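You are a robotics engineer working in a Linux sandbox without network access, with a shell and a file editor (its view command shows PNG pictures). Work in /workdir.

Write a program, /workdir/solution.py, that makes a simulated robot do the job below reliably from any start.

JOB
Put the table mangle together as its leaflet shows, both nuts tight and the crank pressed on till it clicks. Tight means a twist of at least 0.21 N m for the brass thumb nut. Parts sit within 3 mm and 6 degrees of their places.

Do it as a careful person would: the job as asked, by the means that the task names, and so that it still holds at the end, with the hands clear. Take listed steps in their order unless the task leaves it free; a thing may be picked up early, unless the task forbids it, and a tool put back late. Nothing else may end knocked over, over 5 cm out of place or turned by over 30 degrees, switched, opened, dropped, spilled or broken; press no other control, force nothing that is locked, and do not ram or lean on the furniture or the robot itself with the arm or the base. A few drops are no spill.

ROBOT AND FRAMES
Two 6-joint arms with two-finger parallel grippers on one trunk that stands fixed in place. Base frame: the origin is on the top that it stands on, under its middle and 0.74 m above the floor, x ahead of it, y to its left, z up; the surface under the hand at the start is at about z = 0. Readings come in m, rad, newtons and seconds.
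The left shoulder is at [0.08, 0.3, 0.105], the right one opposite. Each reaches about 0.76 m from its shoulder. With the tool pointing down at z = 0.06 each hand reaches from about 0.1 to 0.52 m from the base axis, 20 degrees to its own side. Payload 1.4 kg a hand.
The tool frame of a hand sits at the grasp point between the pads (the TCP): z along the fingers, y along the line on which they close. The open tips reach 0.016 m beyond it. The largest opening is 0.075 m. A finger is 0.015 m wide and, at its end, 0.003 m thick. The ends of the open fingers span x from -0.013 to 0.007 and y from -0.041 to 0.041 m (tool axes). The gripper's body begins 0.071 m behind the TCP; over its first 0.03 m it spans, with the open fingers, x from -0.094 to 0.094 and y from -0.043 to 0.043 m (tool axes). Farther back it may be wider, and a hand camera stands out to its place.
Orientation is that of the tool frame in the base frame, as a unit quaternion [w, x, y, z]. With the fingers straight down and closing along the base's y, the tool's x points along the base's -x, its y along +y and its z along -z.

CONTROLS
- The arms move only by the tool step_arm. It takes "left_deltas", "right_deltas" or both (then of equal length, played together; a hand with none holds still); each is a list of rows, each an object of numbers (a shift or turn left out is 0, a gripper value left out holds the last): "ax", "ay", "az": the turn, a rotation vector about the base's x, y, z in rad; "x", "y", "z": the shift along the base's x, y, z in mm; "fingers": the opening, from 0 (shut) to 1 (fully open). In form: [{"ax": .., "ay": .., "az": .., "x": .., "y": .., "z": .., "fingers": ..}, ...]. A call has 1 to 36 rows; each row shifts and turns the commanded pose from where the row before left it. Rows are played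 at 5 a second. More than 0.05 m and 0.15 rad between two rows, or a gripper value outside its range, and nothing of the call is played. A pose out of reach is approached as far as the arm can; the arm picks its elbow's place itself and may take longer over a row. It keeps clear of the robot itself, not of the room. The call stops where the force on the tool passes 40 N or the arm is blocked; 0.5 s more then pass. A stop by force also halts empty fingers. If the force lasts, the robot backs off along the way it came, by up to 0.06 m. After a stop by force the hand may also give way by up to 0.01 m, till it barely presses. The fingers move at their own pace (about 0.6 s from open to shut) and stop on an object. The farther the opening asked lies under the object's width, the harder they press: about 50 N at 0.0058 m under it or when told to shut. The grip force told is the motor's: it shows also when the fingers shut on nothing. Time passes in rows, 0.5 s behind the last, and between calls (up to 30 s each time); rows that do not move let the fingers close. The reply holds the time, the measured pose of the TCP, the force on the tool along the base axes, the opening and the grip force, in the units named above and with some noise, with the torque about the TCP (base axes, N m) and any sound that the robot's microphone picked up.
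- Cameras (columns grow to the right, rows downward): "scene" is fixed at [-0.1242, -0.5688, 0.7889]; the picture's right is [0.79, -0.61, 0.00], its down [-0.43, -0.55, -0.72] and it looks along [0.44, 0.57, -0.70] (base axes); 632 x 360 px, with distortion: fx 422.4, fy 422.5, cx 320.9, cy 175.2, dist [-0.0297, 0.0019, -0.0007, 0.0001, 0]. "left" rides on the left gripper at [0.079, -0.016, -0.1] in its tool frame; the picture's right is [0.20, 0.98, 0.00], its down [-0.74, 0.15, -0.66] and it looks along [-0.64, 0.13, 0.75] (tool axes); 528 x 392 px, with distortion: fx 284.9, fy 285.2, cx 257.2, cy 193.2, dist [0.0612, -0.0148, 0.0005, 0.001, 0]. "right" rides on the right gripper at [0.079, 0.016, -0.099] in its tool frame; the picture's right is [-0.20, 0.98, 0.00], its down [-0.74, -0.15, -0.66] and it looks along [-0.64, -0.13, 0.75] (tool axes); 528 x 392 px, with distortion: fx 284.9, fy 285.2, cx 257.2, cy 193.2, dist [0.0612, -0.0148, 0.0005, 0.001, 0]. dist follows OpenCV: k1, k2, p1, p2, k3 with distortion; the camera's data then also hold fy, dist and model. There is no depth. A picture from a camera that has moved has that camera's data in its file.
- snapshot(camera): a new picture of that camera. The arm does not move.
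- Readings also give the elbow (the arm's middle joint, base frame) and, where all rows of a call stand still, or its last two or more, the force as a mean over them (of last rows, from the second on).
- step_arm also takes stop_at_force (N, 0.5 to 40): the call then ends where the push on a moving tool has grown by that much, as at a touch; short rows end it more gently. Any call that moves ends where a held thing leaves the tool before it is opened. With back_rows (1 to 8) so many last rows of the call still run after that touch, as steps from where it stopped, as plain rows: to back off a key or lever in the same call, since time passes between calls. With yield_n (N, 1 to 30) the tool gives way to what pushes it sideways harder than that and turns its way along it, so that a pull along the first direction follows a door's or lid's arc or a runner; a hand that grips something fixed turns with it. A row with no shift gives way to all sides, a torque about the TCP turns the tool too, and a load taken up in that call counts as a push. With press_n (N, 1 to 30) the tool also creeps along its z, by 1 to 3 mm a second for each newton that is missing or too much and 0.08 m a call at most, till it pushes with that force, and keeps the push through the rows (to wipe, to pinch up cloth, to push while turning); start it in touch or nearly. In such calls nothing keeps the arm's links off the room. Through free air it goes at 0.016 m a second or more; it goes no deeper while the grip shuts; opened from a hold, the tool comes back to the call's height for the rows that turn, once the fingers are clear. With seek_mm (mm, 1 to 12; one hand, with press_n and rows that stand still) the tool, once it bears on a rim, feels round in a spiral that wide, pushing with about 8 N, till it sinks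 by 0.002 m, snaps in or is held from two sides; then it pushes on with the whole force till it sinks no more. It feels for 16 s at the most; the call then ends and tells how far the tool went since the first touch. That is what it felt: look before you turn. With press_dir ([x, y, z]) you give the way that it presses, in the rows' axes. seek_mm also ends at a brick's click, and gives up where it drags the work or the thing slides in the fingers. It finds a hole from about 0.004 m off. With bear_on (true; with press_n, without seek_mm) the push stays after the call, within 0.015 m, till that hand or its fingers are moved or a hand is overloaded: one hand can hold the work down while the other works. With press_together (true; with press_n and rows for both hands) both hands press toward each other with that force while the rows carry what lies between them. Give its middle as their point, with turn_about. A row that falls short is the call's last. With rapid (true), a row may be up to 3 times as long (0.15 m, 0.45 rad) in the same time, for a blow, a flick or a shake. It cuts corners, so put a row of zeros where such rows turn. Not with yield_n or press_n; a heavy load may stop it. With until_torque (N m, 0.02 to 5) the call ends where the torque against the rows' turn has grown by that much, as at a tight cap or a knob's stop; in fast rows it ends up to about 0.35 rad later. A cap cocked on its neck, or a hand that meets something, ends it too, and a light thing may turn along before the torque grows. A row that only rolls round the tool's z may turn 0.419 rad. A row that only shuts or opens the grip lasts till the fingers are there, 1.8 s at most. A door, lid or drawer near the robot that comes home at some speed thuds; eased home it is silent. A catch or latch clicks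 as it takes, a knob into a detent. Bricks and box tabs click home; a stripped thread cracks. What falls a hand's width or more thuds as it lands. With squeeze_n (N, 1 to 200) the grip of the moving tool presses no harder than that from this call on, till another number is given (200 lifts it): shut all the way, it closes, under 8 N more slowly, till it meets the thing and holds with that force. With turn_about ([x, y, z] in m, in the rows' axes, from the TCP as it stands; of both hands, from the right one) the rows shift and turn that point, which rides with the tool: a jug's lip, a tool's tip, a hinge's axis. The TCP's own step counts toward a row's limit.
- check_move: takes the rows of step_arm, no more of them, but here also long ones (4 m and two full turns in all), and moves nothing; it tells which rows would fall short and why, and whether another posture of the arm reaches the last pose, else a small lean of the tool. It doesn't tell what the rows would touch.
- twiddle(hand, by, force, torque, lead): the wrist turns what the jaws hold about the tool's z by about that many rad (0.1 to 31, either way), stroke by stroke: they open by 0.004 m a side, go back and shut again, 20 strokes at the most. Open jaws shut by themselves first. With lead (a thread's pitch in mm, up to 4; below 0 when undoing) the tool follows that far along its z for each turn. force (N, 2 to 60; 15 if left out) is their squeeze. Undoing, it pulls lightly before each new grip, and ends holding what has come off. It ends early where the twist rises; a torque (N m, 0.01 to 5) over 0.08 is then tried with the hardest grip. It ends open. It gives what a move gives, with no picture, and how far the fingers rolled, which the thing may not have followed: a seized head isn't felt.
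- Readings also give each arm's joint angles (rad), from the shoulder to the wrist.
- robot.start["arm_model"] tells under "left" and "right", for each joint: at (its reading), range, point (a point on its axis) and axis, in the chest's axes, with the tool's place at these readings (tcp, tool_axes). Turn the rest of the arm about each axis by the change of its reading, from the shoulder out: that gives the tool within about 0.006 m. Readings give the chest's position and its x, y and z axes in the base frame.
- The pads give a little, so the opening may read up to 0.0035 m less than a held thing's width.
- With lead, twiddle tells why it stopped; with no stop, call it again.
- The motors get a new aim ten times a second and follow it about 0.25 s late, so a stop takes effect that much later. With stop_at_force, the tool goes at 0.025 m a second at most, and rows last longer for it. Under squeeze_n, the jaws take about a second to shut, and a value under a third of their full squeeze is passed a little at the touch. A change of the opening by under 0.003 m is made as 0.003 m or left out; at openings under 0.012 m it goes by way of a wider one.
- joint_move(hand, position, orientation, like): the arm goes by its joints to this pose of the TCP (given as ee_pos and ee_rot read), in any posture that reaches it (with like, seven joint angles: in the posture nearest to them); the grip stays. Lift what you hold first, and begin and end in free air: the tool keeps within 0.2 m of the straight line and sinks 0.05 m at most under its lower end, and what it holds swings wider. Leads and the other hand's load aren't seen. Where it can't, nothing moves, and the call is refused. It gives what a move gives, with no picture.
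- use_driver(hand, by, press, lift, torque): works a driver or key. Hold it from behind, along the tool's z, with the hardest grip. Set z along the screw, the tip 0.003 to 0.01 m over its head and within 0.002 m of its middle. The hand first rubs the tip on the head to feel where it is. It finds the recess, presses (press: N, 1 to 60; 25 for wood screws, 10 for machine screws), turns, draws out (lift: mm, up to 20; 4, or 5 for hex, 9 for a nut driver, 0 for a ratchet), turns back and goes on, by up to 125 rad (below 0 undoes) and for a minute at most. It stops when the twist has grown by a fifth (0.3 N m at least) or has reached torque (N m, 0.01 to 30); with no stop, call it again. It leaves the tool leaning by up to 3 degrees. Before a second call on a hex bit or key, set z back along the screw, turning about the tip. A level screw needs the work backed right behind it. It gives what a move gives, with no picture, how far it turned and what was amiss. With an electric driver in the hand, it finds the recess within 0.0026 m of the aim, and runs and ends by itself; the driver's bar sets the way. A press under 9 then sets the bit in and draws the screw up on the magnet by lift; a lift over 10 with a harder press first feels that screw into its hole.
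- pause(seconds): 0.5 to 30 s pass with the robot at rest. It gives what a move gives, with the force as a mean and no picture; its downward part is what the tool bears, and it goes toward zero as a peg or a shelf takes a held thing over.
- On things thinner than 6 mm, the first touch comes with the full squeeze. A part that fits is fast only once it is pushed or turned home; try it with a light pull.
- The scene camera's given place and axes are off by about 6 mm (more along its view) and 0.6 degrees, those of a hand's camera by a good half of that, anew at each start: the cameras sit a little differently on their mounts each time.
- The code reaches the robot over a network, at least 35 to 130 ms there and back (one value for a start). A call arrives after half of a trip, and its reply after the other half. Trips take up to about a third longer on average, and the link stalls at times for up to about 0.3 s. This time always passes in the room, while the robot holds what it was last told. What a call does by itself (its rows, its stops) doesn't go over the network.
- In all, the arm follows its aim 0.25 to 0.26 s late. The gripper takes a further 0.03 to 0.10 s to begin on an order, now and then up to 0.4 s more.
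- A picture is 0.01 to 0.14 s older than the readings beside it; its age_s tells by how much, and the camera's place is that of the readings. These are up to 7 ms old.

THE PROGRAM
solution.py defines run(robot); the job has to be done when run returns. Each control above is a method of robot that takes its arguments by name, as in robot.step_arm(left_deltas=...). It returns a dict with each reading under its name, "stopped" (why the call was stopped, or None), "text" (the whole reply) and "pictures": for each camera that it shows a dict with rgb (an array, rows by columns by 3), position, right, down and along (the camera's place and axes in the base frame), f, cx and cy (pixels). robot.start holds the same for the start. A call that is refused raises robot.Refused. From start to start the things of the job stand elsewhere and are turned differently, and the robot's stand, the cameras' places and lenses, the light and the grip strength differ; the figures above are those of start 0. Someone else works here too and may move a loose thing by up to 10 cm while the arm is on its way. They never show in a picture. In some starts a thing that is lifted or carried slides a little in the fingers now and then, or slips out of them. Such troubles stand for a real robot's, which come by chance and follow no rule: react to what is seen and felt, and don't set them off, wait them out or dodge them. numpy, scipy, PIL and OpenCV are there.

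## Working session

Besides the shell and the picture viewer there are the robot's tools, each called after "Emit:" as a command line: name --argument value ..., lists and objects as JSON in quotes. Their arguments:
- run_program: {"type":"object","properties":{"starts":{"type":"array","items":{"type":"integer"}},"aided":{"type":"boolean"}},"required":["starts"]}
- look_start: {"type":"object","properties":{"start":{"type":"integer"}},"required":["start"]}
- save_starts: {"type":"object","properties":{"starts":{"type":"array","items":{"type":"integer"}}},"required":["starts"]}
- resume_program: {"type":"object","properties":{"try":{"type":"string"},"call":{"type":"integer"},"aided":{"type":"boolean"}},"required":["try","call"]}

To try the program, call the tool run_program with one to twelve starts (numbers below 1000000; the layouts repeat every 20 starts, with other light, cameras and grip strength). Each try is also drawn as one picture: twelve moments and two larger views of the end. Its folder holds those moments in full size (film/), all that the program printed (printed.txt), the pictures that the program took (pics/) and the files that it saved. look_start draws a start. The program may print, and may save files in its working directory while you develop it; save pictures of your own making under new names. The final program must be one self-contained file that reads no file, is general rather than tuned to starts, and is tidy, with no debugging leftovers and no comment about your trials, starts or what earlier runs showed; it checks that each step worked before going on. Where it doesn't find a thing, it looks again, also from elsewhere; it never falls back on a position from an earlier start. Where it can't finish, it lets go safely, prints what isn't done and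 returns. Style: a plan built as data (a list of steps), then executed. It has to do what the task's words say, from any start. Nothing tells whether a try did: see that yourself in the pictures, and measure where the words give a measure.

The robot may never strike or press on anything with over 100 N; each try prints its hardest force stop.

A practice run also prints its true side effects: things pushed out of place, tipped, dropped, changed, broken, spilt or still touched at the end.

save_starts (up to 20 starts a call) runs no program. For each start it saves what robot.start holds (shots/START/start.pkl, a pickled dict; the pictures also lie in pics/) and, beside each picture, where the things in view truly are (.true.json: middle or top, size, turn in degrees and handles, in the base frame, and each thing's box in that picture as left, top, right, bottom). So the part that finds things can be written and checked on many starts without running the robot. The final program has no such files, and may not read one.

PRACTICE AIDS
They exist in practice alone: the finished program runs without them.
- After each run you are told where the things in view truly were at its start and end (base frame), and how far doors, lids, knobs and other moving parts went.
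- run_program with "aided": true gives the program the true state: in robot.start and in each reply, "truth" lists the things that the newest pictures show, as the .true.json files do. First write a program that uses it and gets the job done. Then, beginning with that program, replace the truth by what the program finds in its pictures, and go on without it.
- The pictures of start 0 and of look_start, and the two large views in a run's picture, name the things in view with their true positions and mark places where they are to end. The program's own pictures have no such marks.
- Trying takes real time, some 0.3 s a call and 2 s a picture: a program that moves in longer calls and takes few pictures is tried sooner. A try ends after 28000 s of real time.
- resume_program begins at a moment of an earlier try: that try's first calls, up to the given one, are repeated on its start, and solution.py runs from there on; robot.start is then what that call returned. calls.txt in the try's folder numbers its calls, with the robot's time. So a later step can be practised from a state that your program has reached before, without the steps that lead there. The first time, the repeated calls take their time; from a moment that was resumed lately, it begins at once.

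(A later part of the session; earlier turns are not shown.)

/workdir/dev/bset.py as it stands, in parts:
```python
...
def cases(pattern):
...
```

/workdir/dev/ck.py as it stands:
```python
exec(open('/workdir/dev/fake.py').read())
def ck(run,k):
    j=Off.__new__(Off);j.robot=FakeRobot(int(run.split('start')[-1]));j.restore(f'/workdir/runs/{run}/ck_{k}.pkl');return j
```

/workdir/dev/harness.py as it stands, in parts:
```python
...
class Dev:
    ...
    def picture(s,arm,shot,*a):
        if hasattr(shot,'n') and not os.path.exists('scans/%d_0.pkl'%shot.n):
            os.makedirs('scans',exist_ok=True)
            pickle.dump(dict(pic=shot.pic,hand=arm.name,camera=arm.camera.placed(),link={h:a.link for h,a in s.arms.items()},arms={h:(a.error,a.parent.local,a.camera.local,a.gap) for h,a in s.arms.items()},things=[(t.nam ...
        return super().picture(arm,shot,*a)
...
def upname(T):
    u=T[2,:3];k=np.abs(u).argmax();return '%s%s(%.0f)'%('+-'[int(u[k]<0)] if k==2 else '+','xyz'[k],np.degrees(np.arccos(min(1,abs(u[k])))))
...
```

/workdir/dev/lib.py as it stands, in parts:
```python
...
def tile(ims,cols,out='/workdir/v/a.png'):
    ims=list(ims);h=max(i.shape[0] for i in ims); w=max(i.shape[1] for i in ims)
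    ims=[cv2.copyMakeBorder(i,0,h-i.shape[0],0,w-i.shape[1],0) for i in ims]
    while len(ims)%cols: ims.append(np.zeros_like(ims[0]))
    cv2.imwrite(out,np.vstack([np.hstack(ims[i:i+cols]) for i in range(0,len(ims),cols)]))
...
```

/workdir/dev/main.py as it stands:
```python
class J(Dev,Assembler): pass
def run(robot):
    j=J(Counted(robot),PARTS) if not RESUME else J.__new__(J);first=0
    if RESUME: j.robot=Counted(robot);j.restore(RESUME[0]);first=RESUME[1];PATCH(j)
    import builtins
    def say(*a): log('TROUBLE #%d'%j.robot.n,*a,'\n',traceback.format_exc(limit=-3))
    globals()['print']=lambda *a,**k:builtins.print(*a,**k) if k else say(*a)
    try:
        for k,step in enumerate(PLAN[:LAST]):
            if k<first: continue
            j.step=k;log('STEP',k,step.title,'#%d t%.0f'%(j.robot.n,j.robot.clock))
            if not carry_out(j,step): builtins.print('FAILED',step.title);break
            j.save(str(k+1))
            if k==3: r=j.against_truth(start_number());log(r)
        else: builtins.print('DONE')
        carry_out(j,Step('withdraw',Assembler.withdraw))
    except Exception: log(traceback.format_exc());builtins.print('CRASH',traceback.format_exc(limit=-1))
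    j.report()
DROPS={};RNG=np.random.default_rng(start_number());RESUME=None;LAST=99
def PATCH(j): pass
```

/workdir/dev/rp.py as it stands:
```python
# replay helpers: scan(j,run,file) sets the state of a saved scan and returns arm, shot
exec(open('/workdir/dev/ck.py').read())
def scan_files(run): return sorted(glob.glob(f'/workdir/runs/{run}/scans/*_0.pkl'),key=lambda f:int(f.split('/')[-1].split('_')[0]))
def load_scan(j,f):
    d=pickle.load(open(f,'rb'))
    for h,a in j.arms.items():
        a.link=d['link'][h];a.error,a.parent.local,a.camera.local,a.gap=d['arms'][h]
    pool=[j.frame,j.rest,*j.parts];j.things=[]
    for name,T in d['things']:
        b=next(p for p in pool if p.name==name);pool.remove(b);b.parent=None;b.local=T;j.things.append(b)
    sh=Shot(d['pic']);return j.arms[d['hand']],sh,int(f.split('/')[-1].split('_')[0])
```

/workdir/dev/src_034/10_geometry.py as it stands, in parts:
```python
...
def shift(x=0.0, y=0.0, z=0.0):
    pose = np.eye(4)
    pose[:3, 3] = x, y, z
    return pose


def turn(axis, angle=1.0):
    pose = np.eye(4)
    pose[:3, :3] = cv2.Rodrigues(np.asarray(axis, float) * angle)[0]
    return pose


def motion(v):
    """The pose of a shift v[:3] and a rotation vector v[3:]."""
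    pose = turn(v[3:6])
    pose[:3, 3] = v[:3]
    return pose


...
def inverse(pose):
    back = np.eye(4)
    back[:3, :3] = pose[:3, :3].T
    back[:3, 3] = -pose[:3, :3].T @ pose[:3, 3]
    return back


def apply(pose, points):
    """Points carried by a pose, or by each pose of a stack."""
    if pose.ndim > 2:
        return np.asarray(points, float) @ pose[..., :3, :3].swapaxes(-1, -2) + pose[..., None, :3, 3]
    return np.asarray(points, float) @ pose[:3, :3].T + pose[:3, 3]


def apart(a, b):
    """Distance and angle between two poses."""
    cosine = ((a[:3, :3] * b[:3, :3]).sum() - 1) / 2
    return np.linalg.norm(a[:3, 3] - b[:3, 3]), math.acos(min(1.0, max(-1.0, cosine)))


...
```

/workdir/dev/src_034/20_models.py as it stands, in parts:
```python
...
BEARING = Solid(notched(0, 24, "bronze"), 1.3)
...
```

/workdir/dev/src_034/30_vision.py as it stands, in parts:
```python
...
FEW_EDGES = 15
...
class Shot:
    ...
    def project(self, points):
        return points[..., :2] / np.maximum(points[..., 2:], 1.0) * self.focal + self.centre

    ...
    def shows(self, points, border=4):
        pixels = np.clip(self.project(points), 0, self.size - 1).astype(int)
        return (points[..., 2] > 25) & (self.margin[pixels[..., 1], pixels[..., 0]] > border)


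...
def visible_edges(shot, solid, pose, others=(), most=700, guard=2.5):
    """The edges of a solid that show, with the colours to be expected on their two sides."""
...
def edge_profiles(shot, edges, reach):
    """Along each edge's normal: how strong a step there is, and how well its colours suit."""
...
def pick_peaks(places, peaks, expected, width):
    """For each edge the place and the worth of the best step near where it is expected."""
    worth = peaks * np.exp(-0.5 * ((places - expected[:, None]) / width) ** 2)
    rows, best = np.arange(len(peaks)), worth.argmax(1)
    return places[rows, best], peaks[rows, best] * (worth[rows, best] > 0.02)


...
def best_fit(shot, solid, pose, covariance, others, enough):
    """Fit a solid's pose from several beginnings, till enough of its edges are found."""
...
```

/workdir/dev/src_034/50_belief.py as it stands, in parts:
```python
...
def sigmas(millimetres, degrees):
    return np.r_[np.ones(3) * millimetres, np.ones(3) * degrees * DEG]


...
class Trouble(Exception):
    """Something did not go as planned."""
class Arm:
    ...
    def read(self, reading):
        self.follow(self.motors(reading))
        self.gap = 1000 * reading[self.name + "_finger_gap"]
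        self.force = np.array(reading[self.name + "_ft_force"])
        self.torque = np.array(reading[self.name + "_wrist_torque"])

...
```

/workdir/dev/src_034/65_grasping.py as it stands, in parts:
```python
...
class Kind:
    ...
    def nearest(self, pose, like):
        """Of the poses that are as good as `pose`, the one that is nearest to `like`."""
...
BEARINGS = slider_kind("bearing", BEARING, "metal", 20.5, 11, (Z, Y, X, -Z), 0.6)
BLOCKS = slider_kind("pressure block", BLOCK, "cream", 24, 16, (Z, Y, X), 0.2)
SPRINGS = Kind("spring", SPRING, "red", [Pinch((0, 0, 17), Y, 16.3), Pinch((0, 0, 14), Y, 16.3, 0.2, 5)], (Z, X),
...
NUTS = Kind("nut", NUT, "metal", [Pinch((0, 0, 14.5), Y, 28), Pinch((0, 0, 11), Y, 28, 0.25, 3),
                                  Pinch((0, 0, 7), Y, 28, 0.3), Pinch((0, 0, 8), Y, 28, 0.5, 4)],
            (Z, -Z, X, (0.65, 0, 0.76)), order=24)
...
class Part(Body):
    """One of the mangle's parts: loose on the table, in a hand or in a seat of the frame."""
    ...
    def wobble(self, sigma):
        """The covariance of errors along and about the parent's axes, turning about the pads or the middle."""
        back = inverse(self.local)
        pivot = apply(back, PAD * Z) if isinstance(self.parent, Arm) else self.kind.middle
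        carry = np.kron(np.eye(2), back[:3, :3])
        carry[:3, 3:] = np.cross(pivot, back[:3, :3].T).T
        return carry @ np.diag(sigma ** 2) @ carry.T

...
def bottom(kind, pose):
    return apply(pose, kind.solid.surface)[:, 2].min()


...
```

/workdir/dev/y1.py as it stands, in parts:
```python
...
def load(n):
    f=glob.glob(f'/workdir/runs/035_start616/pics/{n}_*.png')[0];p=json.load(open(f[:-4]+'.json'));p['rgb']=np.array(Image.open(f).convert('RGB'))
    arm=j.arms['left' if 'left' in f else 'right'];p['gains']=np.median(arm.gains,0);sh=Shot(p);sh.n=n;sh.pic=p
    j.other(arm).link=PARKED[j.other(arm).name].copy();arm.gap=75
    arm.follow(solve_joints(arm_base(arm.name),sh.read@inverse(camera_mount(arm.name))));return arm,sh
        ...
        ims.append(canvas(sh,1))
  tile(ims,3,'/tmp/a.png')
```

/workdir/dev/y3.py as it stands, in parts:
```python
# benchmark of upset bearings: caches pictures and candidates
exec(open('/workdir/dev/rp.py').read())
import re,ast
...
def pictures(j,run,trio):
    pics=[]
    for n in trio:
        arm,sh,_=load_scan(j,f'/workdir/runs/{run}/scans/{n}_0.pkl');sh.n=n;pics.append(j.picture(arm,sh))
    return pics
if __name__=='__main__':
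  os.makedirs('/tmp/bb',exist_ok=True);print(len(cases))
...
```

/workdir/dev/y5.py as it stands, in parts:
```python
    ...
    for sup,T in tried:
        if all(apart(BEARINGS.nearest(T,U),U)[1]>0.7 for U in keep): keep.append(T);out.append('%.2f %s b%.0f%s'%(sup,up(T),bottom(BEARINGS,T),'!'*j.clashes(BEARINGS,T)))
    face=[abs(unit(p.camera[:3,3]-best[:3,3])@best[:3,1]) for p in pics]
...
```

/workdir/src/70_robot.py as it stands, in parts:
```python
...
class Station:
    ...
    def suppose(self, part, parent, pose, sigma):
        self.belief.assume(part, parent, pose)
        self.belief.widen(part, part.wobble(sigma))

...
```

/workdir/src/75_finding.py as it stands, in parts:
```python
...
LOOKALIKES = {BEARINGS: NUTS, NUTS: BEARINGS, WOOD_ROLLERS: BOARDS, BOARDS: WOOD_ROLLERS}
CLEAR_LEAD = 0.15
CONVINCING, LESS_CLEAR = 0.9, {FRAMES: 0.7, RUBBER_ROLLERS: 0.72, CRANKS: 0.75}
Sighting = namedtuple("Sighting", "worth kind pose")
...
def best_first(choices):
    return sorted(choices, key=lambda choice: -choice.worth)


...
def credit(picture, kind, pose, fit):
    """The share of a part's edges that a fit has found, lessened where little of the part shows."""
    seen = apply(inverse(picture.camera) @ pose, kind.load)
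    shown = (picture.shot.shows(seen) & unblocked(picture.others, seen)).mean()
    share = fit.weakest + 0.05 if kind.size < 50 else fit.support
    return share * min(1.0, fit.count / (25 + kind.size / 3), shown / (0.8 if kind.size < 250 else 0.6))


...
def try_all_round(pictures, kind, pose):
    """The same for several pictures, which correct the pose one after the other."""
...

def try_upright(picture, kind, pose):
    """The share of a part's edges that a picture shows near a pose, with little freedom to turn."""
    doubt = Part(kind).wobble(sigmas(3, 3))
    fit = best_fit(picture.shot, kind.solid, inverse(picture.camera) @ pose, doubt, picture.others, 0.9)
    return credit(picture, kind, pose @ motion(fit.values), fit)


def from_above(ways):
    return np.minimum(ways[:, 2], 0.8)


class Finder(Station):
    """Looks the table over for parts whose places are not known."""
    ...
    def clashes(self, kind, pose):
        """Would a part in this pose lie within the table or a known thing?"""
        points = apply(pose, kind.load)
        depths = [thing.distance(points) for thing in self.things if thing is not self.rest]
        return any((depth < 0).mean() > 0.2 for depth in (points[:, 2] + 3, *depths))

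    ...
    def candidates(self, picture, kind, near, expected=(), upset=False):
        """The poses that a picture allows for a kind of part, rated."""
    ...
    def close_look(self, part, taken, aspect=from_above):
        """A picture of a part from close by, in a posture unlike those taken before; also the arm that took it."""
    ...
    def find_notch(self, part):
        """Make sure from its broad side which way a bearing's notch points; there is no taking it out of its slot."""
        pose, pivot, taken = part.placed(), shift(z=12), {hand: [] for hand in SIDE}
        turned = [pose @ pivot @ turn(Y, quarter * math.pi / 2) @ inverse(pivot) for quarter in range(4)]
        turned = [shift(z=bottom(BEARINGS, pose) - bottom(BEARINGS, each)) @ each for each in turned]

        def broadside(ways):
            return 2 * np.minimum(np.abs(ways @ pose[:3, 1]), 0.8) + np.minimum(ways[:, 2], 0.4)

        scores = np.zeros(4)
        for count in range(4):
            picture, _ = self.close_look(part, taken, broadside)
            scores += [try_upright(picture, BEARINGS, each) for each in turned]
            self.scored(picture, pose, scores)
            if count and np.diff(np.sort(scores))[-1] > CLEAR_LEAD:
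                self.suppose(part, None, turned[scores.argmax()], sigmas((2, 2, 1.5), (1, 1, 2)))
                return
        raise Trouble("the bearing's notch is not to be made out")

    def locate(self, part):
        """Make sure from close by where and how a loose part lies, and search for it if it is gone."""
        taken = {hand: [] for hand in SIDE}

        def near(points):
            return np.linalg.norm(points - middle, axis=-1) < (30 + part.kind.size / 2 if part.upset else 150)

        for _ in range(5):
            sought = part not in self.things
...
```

```bash
cd /workdir && cat > dev/y6.py <<'E'
# the notch checks of a run: pictures with the verdicts
exec(open('/workdir/dev/rp.py').read())
import re
Off.noted=lambda *a:None;Off.picture=Finder.picture
def checks(prefix):
    for f in sorted(glob.glob(f'/workdir/runs/{prefix}_*/log.txt')):
        run=f.split('/')[-2];cur=[]
        for l in open(f):
            m=re.match(r'\s*NOTCH #(\d+) (\S+) \[([^\]]*)\]',l)
            if m: cur.append((int(m.group(1)),np.array(m.group(3).split(),float)))
            elif cur and re.match(r'\s*(LIE|PLAN|TROUBLE)',l): yield run,cur;cur=[]
def quarters(pose):
    pv=shift(z=12);t=[pose@pv@turn(Y,q*math.pi/2)@inverse(pv) for q in range(4)]
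    return [shift(z=bottom(BEARINGS,pose)-bottom(BEARINGS,e))@e for e in t]
def load_check(run,cur):
    j=ck(run,4);pics=[]
    for n,_ in cur:
        arm,sh,_=load_scan(j,f'/workdir/runs/{run}/scans/{n}_0.pkl');sh.n=n;pics.append(j.picture(arm,sh))
    return pics,pickle.load(open(f'/workdir/runs/{run}/scans/{cur[0][0]}_notch.pkl','rb'))
if __name__=='__main__':
  ims=[]
  for k,(run,cur) in enumerate(checks(sys.argv[1])):
    pics,pose=load_check(run,cur);row=[]
    for p in pics[:2]:
        seen=apply(inverse(p.camera)@pose,BEARINGS.middle);u=p.shot.project(seen);w=int(56*285/seen[2])
        upv=p.shot.project(seen+p.camera[2,:3])-u;M=cv2.getRotationMatrix2D(tuple(map(float,u)),np.degrees(math.atan2(upv[0],-upv[1])),110/w);M[:,2]+=55-u
        im=cv2.warpAffine(np.clip(p.shot.rgb,0,255).astype(np.uint8),M,(110,110),flags=cv2.INTER_CUBIC)[:,:,::-1];row.append((255*(im/255)**.7).astype(np.uint8))
    im=np.hstack(row).copy();s=cur[-1][1];cv2.putText(im,'%d %s#%d %s %.2f/%.2f'%(k,run[-3:],cur[-1][0],upname(quarters(pose)[s.argmax()])[:2],s.max()/len(cur),np.diff(np.sort(s))[-1]),(2,12),0,.42,(0,255,255));ims.append(cv2.copyMakeBorder(im,0,4,0,8,0))
  tile(ims,6,'/tmp/a.png')
E
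python3 dev/y6.py 037
```

```text
(no output)
```

View /tmp/a.png

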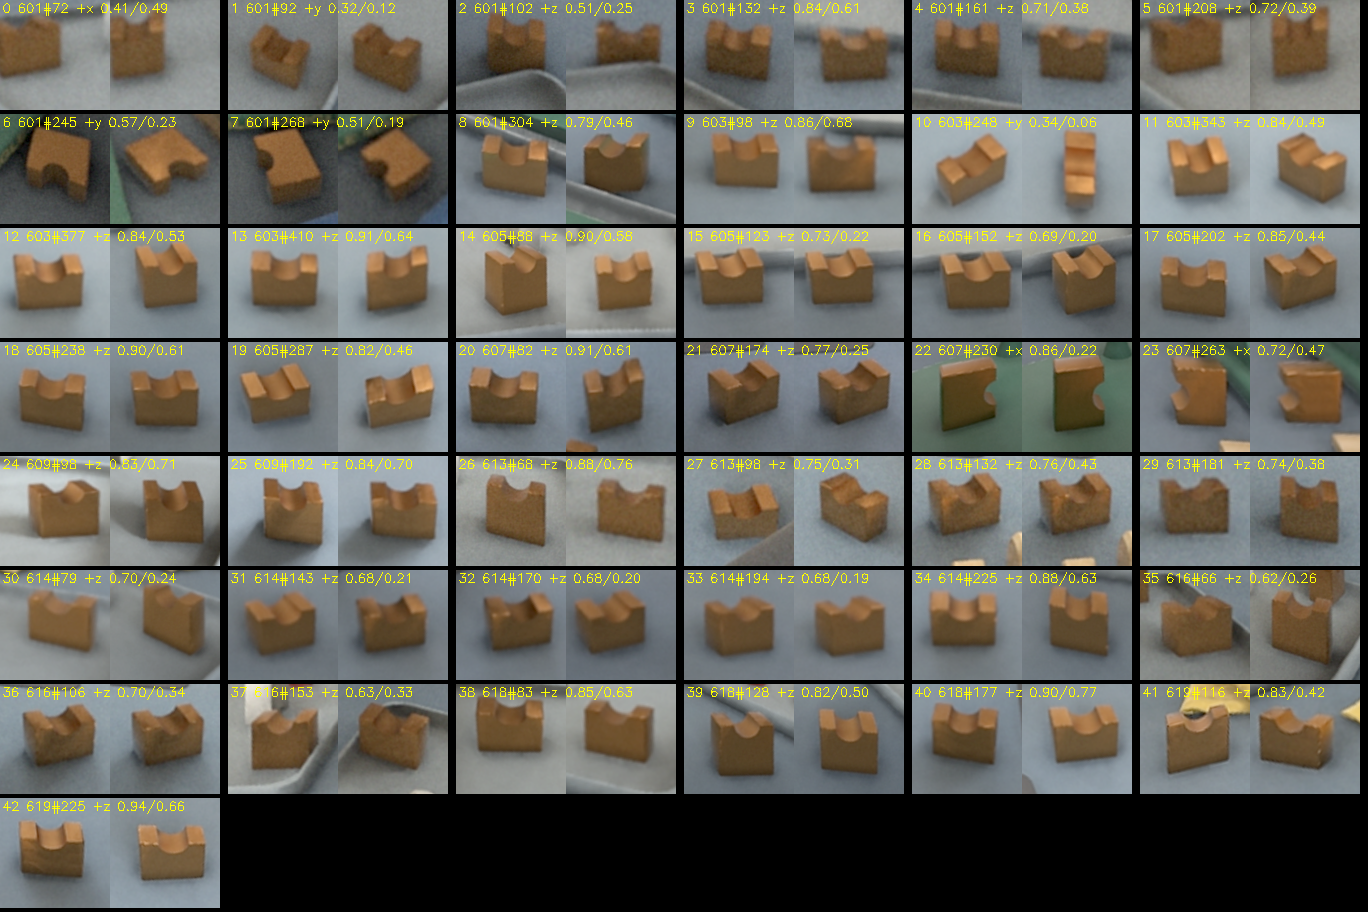

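```bash
cd /workdir && cat > dev/y7.py <<'E'
__name__='x';exec(open('/workdir/dev/y6.py').read())
def fitted(p,T,mm,deg,enough):
    fit=best_fit(p.shot,BEARING,inverse(p.camera)@T,Part(BEARINGS).wobble(sigmas(mm,deg)),p.others,enough);B=T@motion(fit.values)
    return credit(p,BEARINGS,B,fit),B,fit
def notch(p,T):
    e=visible_edges(p.shot,BEARING,inverse(p.camera)@T,p.others);pl,pk=edge_profiles(p.shot,e,5);t,w=pick_peaks(pl,pk,np.zeros(len(pl)),0.9)
    m=np.hypot(e.points[:,0],e.points[:,2]-24)<7;return (w*(np.abs(t)<1.1))[m].sum()/(m.sum()+3)
for k,(run,cur) in list(enumerate(checks('037')))[int(sys.argv[1])::2]:
    pics,pose=load_check(run,cur);Q=quarters(pose);A=np.zeros(4);N=np.zeros(4);t=time.time()
    for p in pics[:2]:
        r=[fitted(p,T,6,3,.7) for T in Q];b=int(np.argmax([x[0] for x in r]));move=r[b][1]@inverse(Q[b])
        r=[fitted(p,move@T,1.5,2,.7) for T in Q];A+=[x[0] for x in r];N+=[notch(p,x[1]) for x in r]
    f=lambda s:'%d %.2f/%.2f'%(s.argmax(),s.max()/2,np.diff(np.sort(s))[-1])
    print(k,'old',f(cur[1][1]),' recentred',f(A),' notch',f(N),' %.1fs'%(time.time()-t),flush=True)
E
export OMP_NUM_THREADS=1 OPENBLAS_NUM_THREADS=1; (python3 dev/y7.py 0 > /tmp/y_0.txt 2>&1 & python3 dev/y7.py 1 > /tmp/y_1.txt 2>&1; wait); cat /tmp/y_0.txt /tmp/y_1.txt | sort -n | cut -c1-110
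```

```text
0 old 1 0.41/0.49  recentred 0 0.73/0.56  notch 0 0.56/0.54  2.2s
1 old 2 0.39/0.05  recentred 0 0.37/0.03  notch 2 0.42/0.25  2.6s
2 old 0 0.51/0.25  recentred 0 0.52/0.29  notch 0 0.59/0.51  2.6s
3 old 0 0.84/0.61  recentred 0 0.85/0.60  notch 0 0.68/0.29  1.7s
4 old 0 0.71/0.38  recentred 0 0.77/0.37  notch 0 0.70/0.65  2.1s
5 old 0 0.72/0.39  recentred 0 0.69/0.38  notch 0 0.46/0.35  2.4s
6 old 0 0.57/0.23  recentred 0 0.58/0.25  notch 0 0.57/0.84  3.0s
7 old 0 0.51/0.19  recentred 0 0.52/0.23  notch 0 0.51/0.76  2.9s
8 old 0 0.79/0.46  recentred 0 0.79/0.50  notch 0 0.70/0.91  2.4s
9 old 0 0.86/0.68  recentred 0 0.86/0.63  notch 0 0.72/0.91  1.9s
10 old 0 0.35/0.06  recentred 2 0.36/0.00  notch 0 0.23/0.01  2.7s
11 old 0 0.84/0.49  recentred 0 0.80/0.34  notch 0 0.72/0.87  1.7s
12 old 0 0.84/0.53  recentred 0 0.83/0.52  notch 0 0.79/1.00  1.9s
13 old 0 0.91/0.64  recentred 0 0.90/0.65  notch 0 0.79/0.69  1.7s
14 old 0 0.90/0.58  recentred 0 0.90/0.57  notch 0 0.72/0.81  1.9s
15 old 0 0.73/0.22  recentred 0 0.73/0.27  notch 0 0.76/1.06  2.1s
16 old 0 0.69/0.20  recentred 0 0.68/0.18  notch 0 0.71/1.31  2.3s
17 old 0 0.85/0.44  recentred 0 0.84/0.43  notch 0 0.79/0.98  2.0s
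18 old 0 0.90/0.61  recentred 0 0.88/0.59  notch 0 0.76/0.96  1.5s
19 old 0 0.82/0.46  recentred 0 0.82/0.43  notch 0 0.80/1.06  1.8s
20 old 0 0.91/0.61  recentred 0 0.88/0.57  notch 0 0.76/0.91  1.7s
21 old 0 0.77/0.25  recentred 0 0.76/0.23  notch 0 0.76/1.32  2.1s
22 old 3 0.86/0.22  recentred 3 0.85/0.21  notch 3 0.67/0.34  1.5s
23 old 0 0.72/0.47  recentred 0 0.73/0.50  notch 0 0.66/1.10  2.2s
24 old 0 0.83/0.71  recentred 0 0.83/0.62  notch 0 0.73/0.78  2.2s
25 old 0 0.84/0.70  recentred 0 0.84/0.72  notch 0 0.69/0.21  1.8s
26 old 0 0.88/0.76  recentred 0 0.84/0.68  notch 0 0.65/0.23  1.9s
27 old 0 0.75/0.31  recentred 0 0.74/0.27  notch 0 0.71/0.79  2.1s
28 old 0 0.76/0.43  recentred 0 0.75/0.41  notch 0 0.76/1.15  2.1s
29 old 0 0.74/0.38  recentred 0 0.74/0.39  notch 0 0.63/0.67  2.2s
30 old 0 0.70/0.24  recentred 0 0.69/0.22  notch 0 0.50/0.81  2.5s
31 old 1 0.68/0.21  recentred 1 0.68/0.20  notch 1 0.71/1.23  2.4s
32 old 0 0.68/0.20  recentred 0 0.68/0.19  notch 0 0.69/1.25  2.4s
33 old 0 0.68/0.19  recentred 0 0.69/0.22  notch 0 0.52/0.86  2.5s
34 old 0 0.88/0.63  recentred 0 0.88/0.62  notch 0 0.75/0.95  1.8s
35 old 2 0.62/0.26  recentred 2 0.62/0.17  notch 2 0.46/0.76  2.6s
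36 old 0 0.70/0.34  recentred 0 0.68/0.28  notch 0 0.77/1.33  2.2s
37 old 0 0.63/0.33  recentred 0 0.65/0.31  notch 0 0.65/1.14  2.3s
38 old 0 0.85/0.63  recentred 0 0.84/0.55  notch 0 0.72/0.87  1.9s
39 old 1 0.82/0.50  recentred 1 0.82/0.49  notch 1 0.78/0.95  1.7s
40 old 0 0.90/0.77  recentred 0 0.89/0.64  notch 0 0.81/0.51  1.6s
41 old 0 0.83/0.42  recentred 0 0.81/0.40  notch 0 0.64/0.78  2.0s
42 old 0 0.94/0.66  recentred 0 0.94/0.69  notch 0 0.81/0.95  1.4s
```

```bash
cd /workdir && python3 - <<'E'
def sub(f,a,b):
    s=open(f).read();assert s.count(a)==1,(f,a,s.count(a));open(f,'w').write(s.replace(a,b))
f='src/75_finding.py';s=open(f).read()
a=s.index('def try_upright');b=s.index('def from_above')
s=s[:a]+'''def try_notch(picture, pose, leeway):
    """The same for a bearing with some leeway; the share of the notch's own edges found is added."""
    shot, camera, others = picture
    fit = best_fit(shot, BEARING, inverse(camera) @ pose, Part(BEARINGS).wobble(leeway), others, 0.7)
    better = pose @ motion(fit.values)
    edges = visible_edges(shot, BEARING, inverse(camera) @ better, others)
    if len(edges.points) < FEW_EDGES:
        return 0.0, pose
    places, worth = pick_peaks(*edge_profiles(shot, edges, 5), np.zeros(len(edges.points)), 0.9)
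    hits = (worth * (np.abs(places) < 1.1))[np.hypot(edges.points[:, 0], edges.points[:, 2] - 24) < 7]
    return credit(picture, BEARINGS, better, fit) + hits.sum() / (len(hits) + 3), better


def rate_notches(picture, poses):
    """How well a picture goes with each of a bearing's poses, once they are all moved to where it shows."""
    rough = [try_notch(picture, pose, sigmas(6, 3)) for pose in poses]
    best = np.argmax([worth for worth, _ in rough])
    move = rough[best][1] @ inverse(poses[best])
    return [try_notch(picture, move @ pose, sigmas(1.5, 2))[0] for pose in poses]


'''+s[b:]
a=s.index('        scores = np.zeros(4)\n');b=s.index('    def locate(self')
s=s[:a]+'''        pictures, scores = [], np.zeros(4)
        for count in range(1, 5):
            pictures.append(self.close_look(part, taken, broadside)[0])
            scores += rate_notches(pictures[-1], turned)
            self.scored(pictures[-1], pose, scores)
            second, best = np.argsort(scores)[-2:]
            if count > 1 and scores[best] > max(0.9 * count, scores[second] + 0.4):
                if best:
                    self.suppose(part, None, try_all_round(pictures, BEARINGS, turned[best])[1], sigmas(2.5, 3))
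                return
        raise Trouble("the bearing's notch is not to be made out")

'''+s[b:]
s=s.replace('CLEAR_LEAD = 0.15\n','')
open(f,'w').write(s)
E
cat > dev/y8.py <<'E'
# margins of the overhead verdicts for a kind
exec(open('/workdir/dev/rp.py').read())
import re,ast
Off.noted=lambda *a:None;Off.picture=Finder.picture;Off.tried=lambda *a:None;Off.matched=lambda *a:None
name=sys.argv[2];K={'nut':NUTS,'pressure block':BLOCKS}[name];cases=[]
def up(T):
    a=np.degrees(np.arccos(np.clip(T[2,2],-1,1)));return '%.0f'%a if K is NUTS else upname(T)
for f in sorted(glob.glob('/workdir/runs/02[6-9]*/log.txt')+glob.glob('/workdir/runs/03*/log.txt')):
    run=f.split('/')[-2]
    for l in open(f):
        m=re.match(r"\s*AGREED (\[[^\]]*\]) %s [\d.]+s \['\[([^\]]*)\]"%name,l)
        if m: cases.append((run,ast.literal_eval(m.group(1)),np.array(m.group(2).split(),float)))
os.makedirs('/tmp/'+name[:3],exist_ok=True)
for k,(run,trio,c) in list(enumerate(cases))[:48][int(sys.argv[1])::2]:
    try: j=ck(run,int(glob.glob(f'/workdir/runs/{run}/ck_*.pkl')[0].split('_')[-1][:-4]))
    except Exception as e: continue
    pics=[]
    for n in trio:
        arm,sh,_=load_scan(j,f'/workdir/runs/{run}/scans/{n}_0.pkl');sh.n=n;pics.append(j.picture(arm,sh))
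    near=lambda p:np.linalg.norm(p-c,axis=-1)<50
    tried=sorted([try_all_round(pics,K,s.pose) for p in pics for s in best_first(j.candidates(p,K,near,[],True))[:5]],key=lambda t:-t[0])
    if not tried: print(k,'none');continue
    best=tried[0][1];out=[];keep=[]
    for sup,T in tried:
        if all(apart(K.nearest(T,U),U)[1]>0.7 for U in keep): keep.append(T);out.append('%.2f %s b%.0f%s'%(sup,up(T),bottom(K,T),'!'*j.clashes(K,T)))
    print(k,' | '.join(out[:3]),flush=True);ims=[]
    for p in pics:
        seen=apply(inverse(p.camera)@best,K.middle);u=p.shot.project(seen);w=max(int(60*285/seen[2]),10)
        upv=p.shot.project(seen+p.camera[2,:3])-u;M=cv2.getRotationMatrix2D(tuple(map(float,u)),np.degrees(math.atan2(upv[0],-upv[1])),88/w);M[:,2]+=44-u
        im=cv2.warpAffine(np.clip(p.shot.rgb,0,255).astype(np.uint8),M,(88,88),flags=cv2.INTER_CUBIC)[:,:,::-1];ims.append((255*(im/255)**.75).astype(np.uint8))
    im=np.hstack(ims).copy();cv2.putText(im,'%d %s'%(k,up(best)),(2,12),0,.45,(0,255,255));cv2.imwrite(f'/tmp/{name[:3]}/im{k}.png',im)
E
cat > dev/y9.py <<'E'
import glob,cv2,sys,numpy as np
fs=sorted(glob.glob(f'/tmp/{sys.argv[1]}/im*.png'),key=lambda f:int(f.split('im')[-1][:-4]));ims=[cv2.copyMakeBorder(cv2.imread(f),0,4,0,8,0) for f in fs]
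while len(ims)%5: ims.append(0*ims[0])
cv2.imwrite('/tmp/a.png',np.vstack([np.hstack(ims[i:i+5]) for i in range(0,len(ims),5)]))
E
export OMP_NUM_THREADS=1 OPENBLAS_NUM_THREADS=1; (python3 dev/y8.py 0 nut > /tmp/y_0.txt 2>&1 & python3 dev/y8.py 1 nut > /tmp/y_1.txt 2>&1; wait); cat /tmp/y_0.txt /tmp/y_1.txt | sort -n | cut -c1-110; python3 dev/y9.py nut
```

```text
2 0.71 18 b-2 | 0.68 163 b2 | 0.58 27 b-1
3 0.60 4 b-10! | 0.57 176 b-4 | 0.48 38 b-8!
4 0.68 90 b-1 | 0.45 45 b-1 | 0.33 50 b-0
5 0.66 4 b-8 | 0.59 175 b-2 | 0.36 62 b-6
6 0.73 4 b-10! | 0.67 175 b-5! | 0.51 38 b-5
7 0.51 92 b7 | 0.49 94 b7 | 0.44 10 b10
8 0.89 2 b1 | 0.60 178 b7 | 0.52 74 b-3
9 0.73 4 b-1 | 0.46 178 b3 | 0.43 43 b-4
10 0.80 1 b1 | 0.57 179 b6 | 0.40 57 b1
```

View /tmp/a.png

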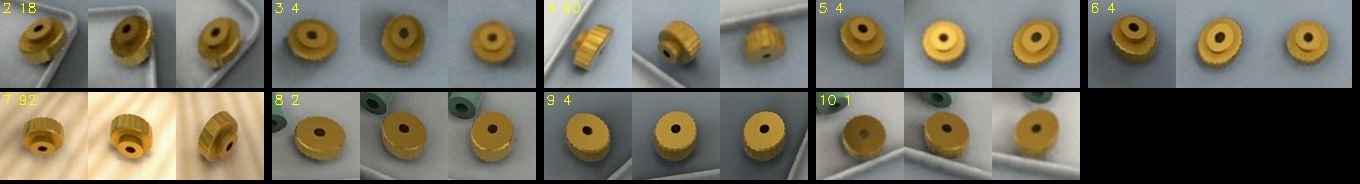

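```bash
cd /workdir && cmp solution.py dev/final_034.py && echo same && wc -l solution.py src/* && diff -r src dev/src_034 | head -200
```

```text
same
  2906 solution.py
   302 src/10_geometry.py
    92 src/20_models.py
   264 src/30_vision.py
    57 src/35_table.py
   117 src/40_arm.py
   234 src/50_belief.py
   175 src/60_planning.py
   302 src/65_grasping.py
   240 src/70_robot.py
   482 src/75_finding.py
   475 src/80_handling.py
   164 src/85_fastening.py
    67 src/90_plan.py
  5877 total
diff -r src/70_robot.py dev/src_034/70_robot.py
204,205c204,205
<     def view(self, arm, body, unlike=(), coming=(), aspect=None):
<         """Take the camera to where it learns most about a body, in a new posture; `aspect` rates the ways to it."""
---
>     def view(self, arm, body, unlike=(), coming=(), overhead=False):
>         """Take the camera to where it learns most about a body, in a posture unlike the given ones."""
214c214
<             suits = aspect(unit(eyes - middle)) + shown.mean(1) if aspect else 0
---
>             steepness = np.minimum(unit(eyes - middle)[:, 2], 0.8)
216c216
<                     + 2 * shown.mean(1) + 6 * suits)
---
>                     + 2 * shown.mean(1) + 6 * overhead * (steepness + shown.mean(1)))
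diff -r src/75_finding.py dev/src_034/75_finding.py
140,164d139
< def try_notch(picture, pose, leeway):
<     """The same for a bearing with some leeway; the share of the notch's own edges found is added."""
<     shot, camera, others = picture
<     fit = best_fit(shot, BEARING, inverse(camera) @ pose, Part(BEARINGS).wobble(leeway), others, 0.7)
<     better = pose @ motion(fit.values)
<     edges = visible_edges(shot, BEARING, inverse(camera) @ better, others)
<     if len(edges.points) < FEW_EDGES:
<         return 0.0, pose
<     places, worth = pick_peaks(*edge_profiles(shot, edges, 5), np.zeros(len(edges.points)), 0.9)
<     hits = (worth * (np.abs(places) < 1.1))[np.hypot(edges.points[:, 0], edges.points[:, 2] - 24) < 7]
<     return credit(picture, BEARINGS, better, fit) + hits.sum() / (len(hits) + 3), better
< 
< 
< def rate_notches(picture, poses):
<     """How well a picture goes with each of a bearing's poses, once they are all moved to where it shows."""
<     rough = [try_notch(picture, pose, sigmas(6, 3)) for pose in poses]
<     best = np.argmax([worth for worth, _ in rough])
<     move = rough[best][1] @ inverse(poses[best])
<     return [try_notch(picture, move @ pose, sigmas(1.5, 2))[0] for pose in poses]
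< 
< 
< def from_above(ways):
<     return np.minimum(ways[:, 2], 0.8)
< 
< 
418,419c393,394
<     def close_look(self, part, taken, aspect=from_above):
<         """A picture of a part from close by, in a posture unlike those taken before; also the arm that took it."""
---
>     def close_look(self, part, taken):
>         """A picture of a part from above, in a posture unlike those taken before; also the arm that took it."""
423c398
<             if self.view(arm, part, taken[arm.name], aspect=aspect):
---
>             if self.view(arm, part, taken[arm.name], overhead=True):
429,449d403
< 
<     def find_notch(self, part):
<         """Make sure from its broad side which way a bearing's notch points; there is no taking it out of its slot."""
<         pose, pivot, taken = part.placed(), shift(z=12), {hand: [] for hand in SIDE}
<         turned = [pose @ pivot @ turn(Y, quarter * math.pi / 2) @ inverse(pivot) for quarter in range(4)]
<         turned = [shift(z=bottom(BEARINGS, pose) - bottom(BEARINGS, each)) @ each for each in turned]
< 
<         def broadside(ways):
<             return 2 * np.minimum(np.abs(ways @ pose[:3, 1]), 0.8) + np.minimum(ways[:, 2], 0.4)
< 
<         pictures, scores = [], np.zeros(4)
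<         for count in range(1, 5):
<             pictures.append(self.close_look(part, taken, broadside)[0])
<             scores += rate_notches(pictures[-1], turned)
<             self.scored(pictures[-1], pose, scores)
<             second, best = np.argsort(scores)[-2:]
<             if count > 1 and scores[best] > max(0.9 * count, scores[second] + 0.4):
<                 if best:
<                     self.suppose(part, None, try_all_round(pictures, BEARINGS, turned[best])[1], sigmas(2.5, 3))
<                 return
<         raise Trouble("the bearing's notch is not to be made out")
diff -r src/80_handling.py dev/src_034/80_handling.py
384,385d383
<                 if part.kind is BEARINGS and part.upset:
<                     self.find_notch(part)
```

```bash
cd /workdir && ls dev | head -200 && cat dev/mk.sh && cat dev/final.py
```

```text
ba0.py
bench.py
bev.py
bset.py
cams004.pkl
ck.py
cm.py
cm2.py
col.py
drop.py
e1.py
e2.py
e3.py
e4.py
e5.py
ev.py
ev2.py
ev3.py
f2.py
f3.py
f4.py
f5.py
f6.py
fake.py
feas.py
final.py
final_034.py
fing.py
fr.pkl
fr.py
frfit.py
g1.py
gm.py
harness.py
hp.py
kc.pkl
kc.py
kc2.py
kin0.py
lay.py
lg.sh
lib.py
lie.py
lint.py
lm.py
m.py
main.py
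mk.sh
models.py
mont.py
onrest.py
ov0.py
parts.py
res1.py
rp.py
sf.py
sol_024.py
sol_025.py
sol_026.py
sol_027.py
sol_028.py
src_025b
src_026
src_027
src_033
src_034
ss.py
stf.py
sub.py
tr.sh
tri.py
truth.py
vl.py
x1.py
x2.py
x3.py
x4.py
x5.py
x6.py
x7.py
x8.py
xlib.py
y1.py
y2.py
y3.py
y4.py
y5.py
y6.py
y7.py
y8.py
y9.py
#!/bin/bash
# mk.sh 'python overrides' : build solution.py from the modules + harness + dev/main.py
cd /workdir; (cat src/[0-9]*.py dev/harness.py dev/main.py; echo "$1") > solution.py; python3 -m py_compile solution.py
# builds the self-contained solution.py: the modules without the development hooks
import glob,re,sys
s=''.join(open(f).read() for f in sorted(glob.glob('/workdir/src/[0-9]*.py')))
s=re.sub(r'(?m)^ *(for [^\n]*: )?self\.(note|noted|planned|save_rel|strayed|matched|tried|scored)\(.*\n','',s)
out=sys.argv[1] if sys.argv[1:] else '/workdir/solution.py'
open(out,'w').write(s);compile(s,out,'exec');print(len(s.split('\n')),'lines')
```

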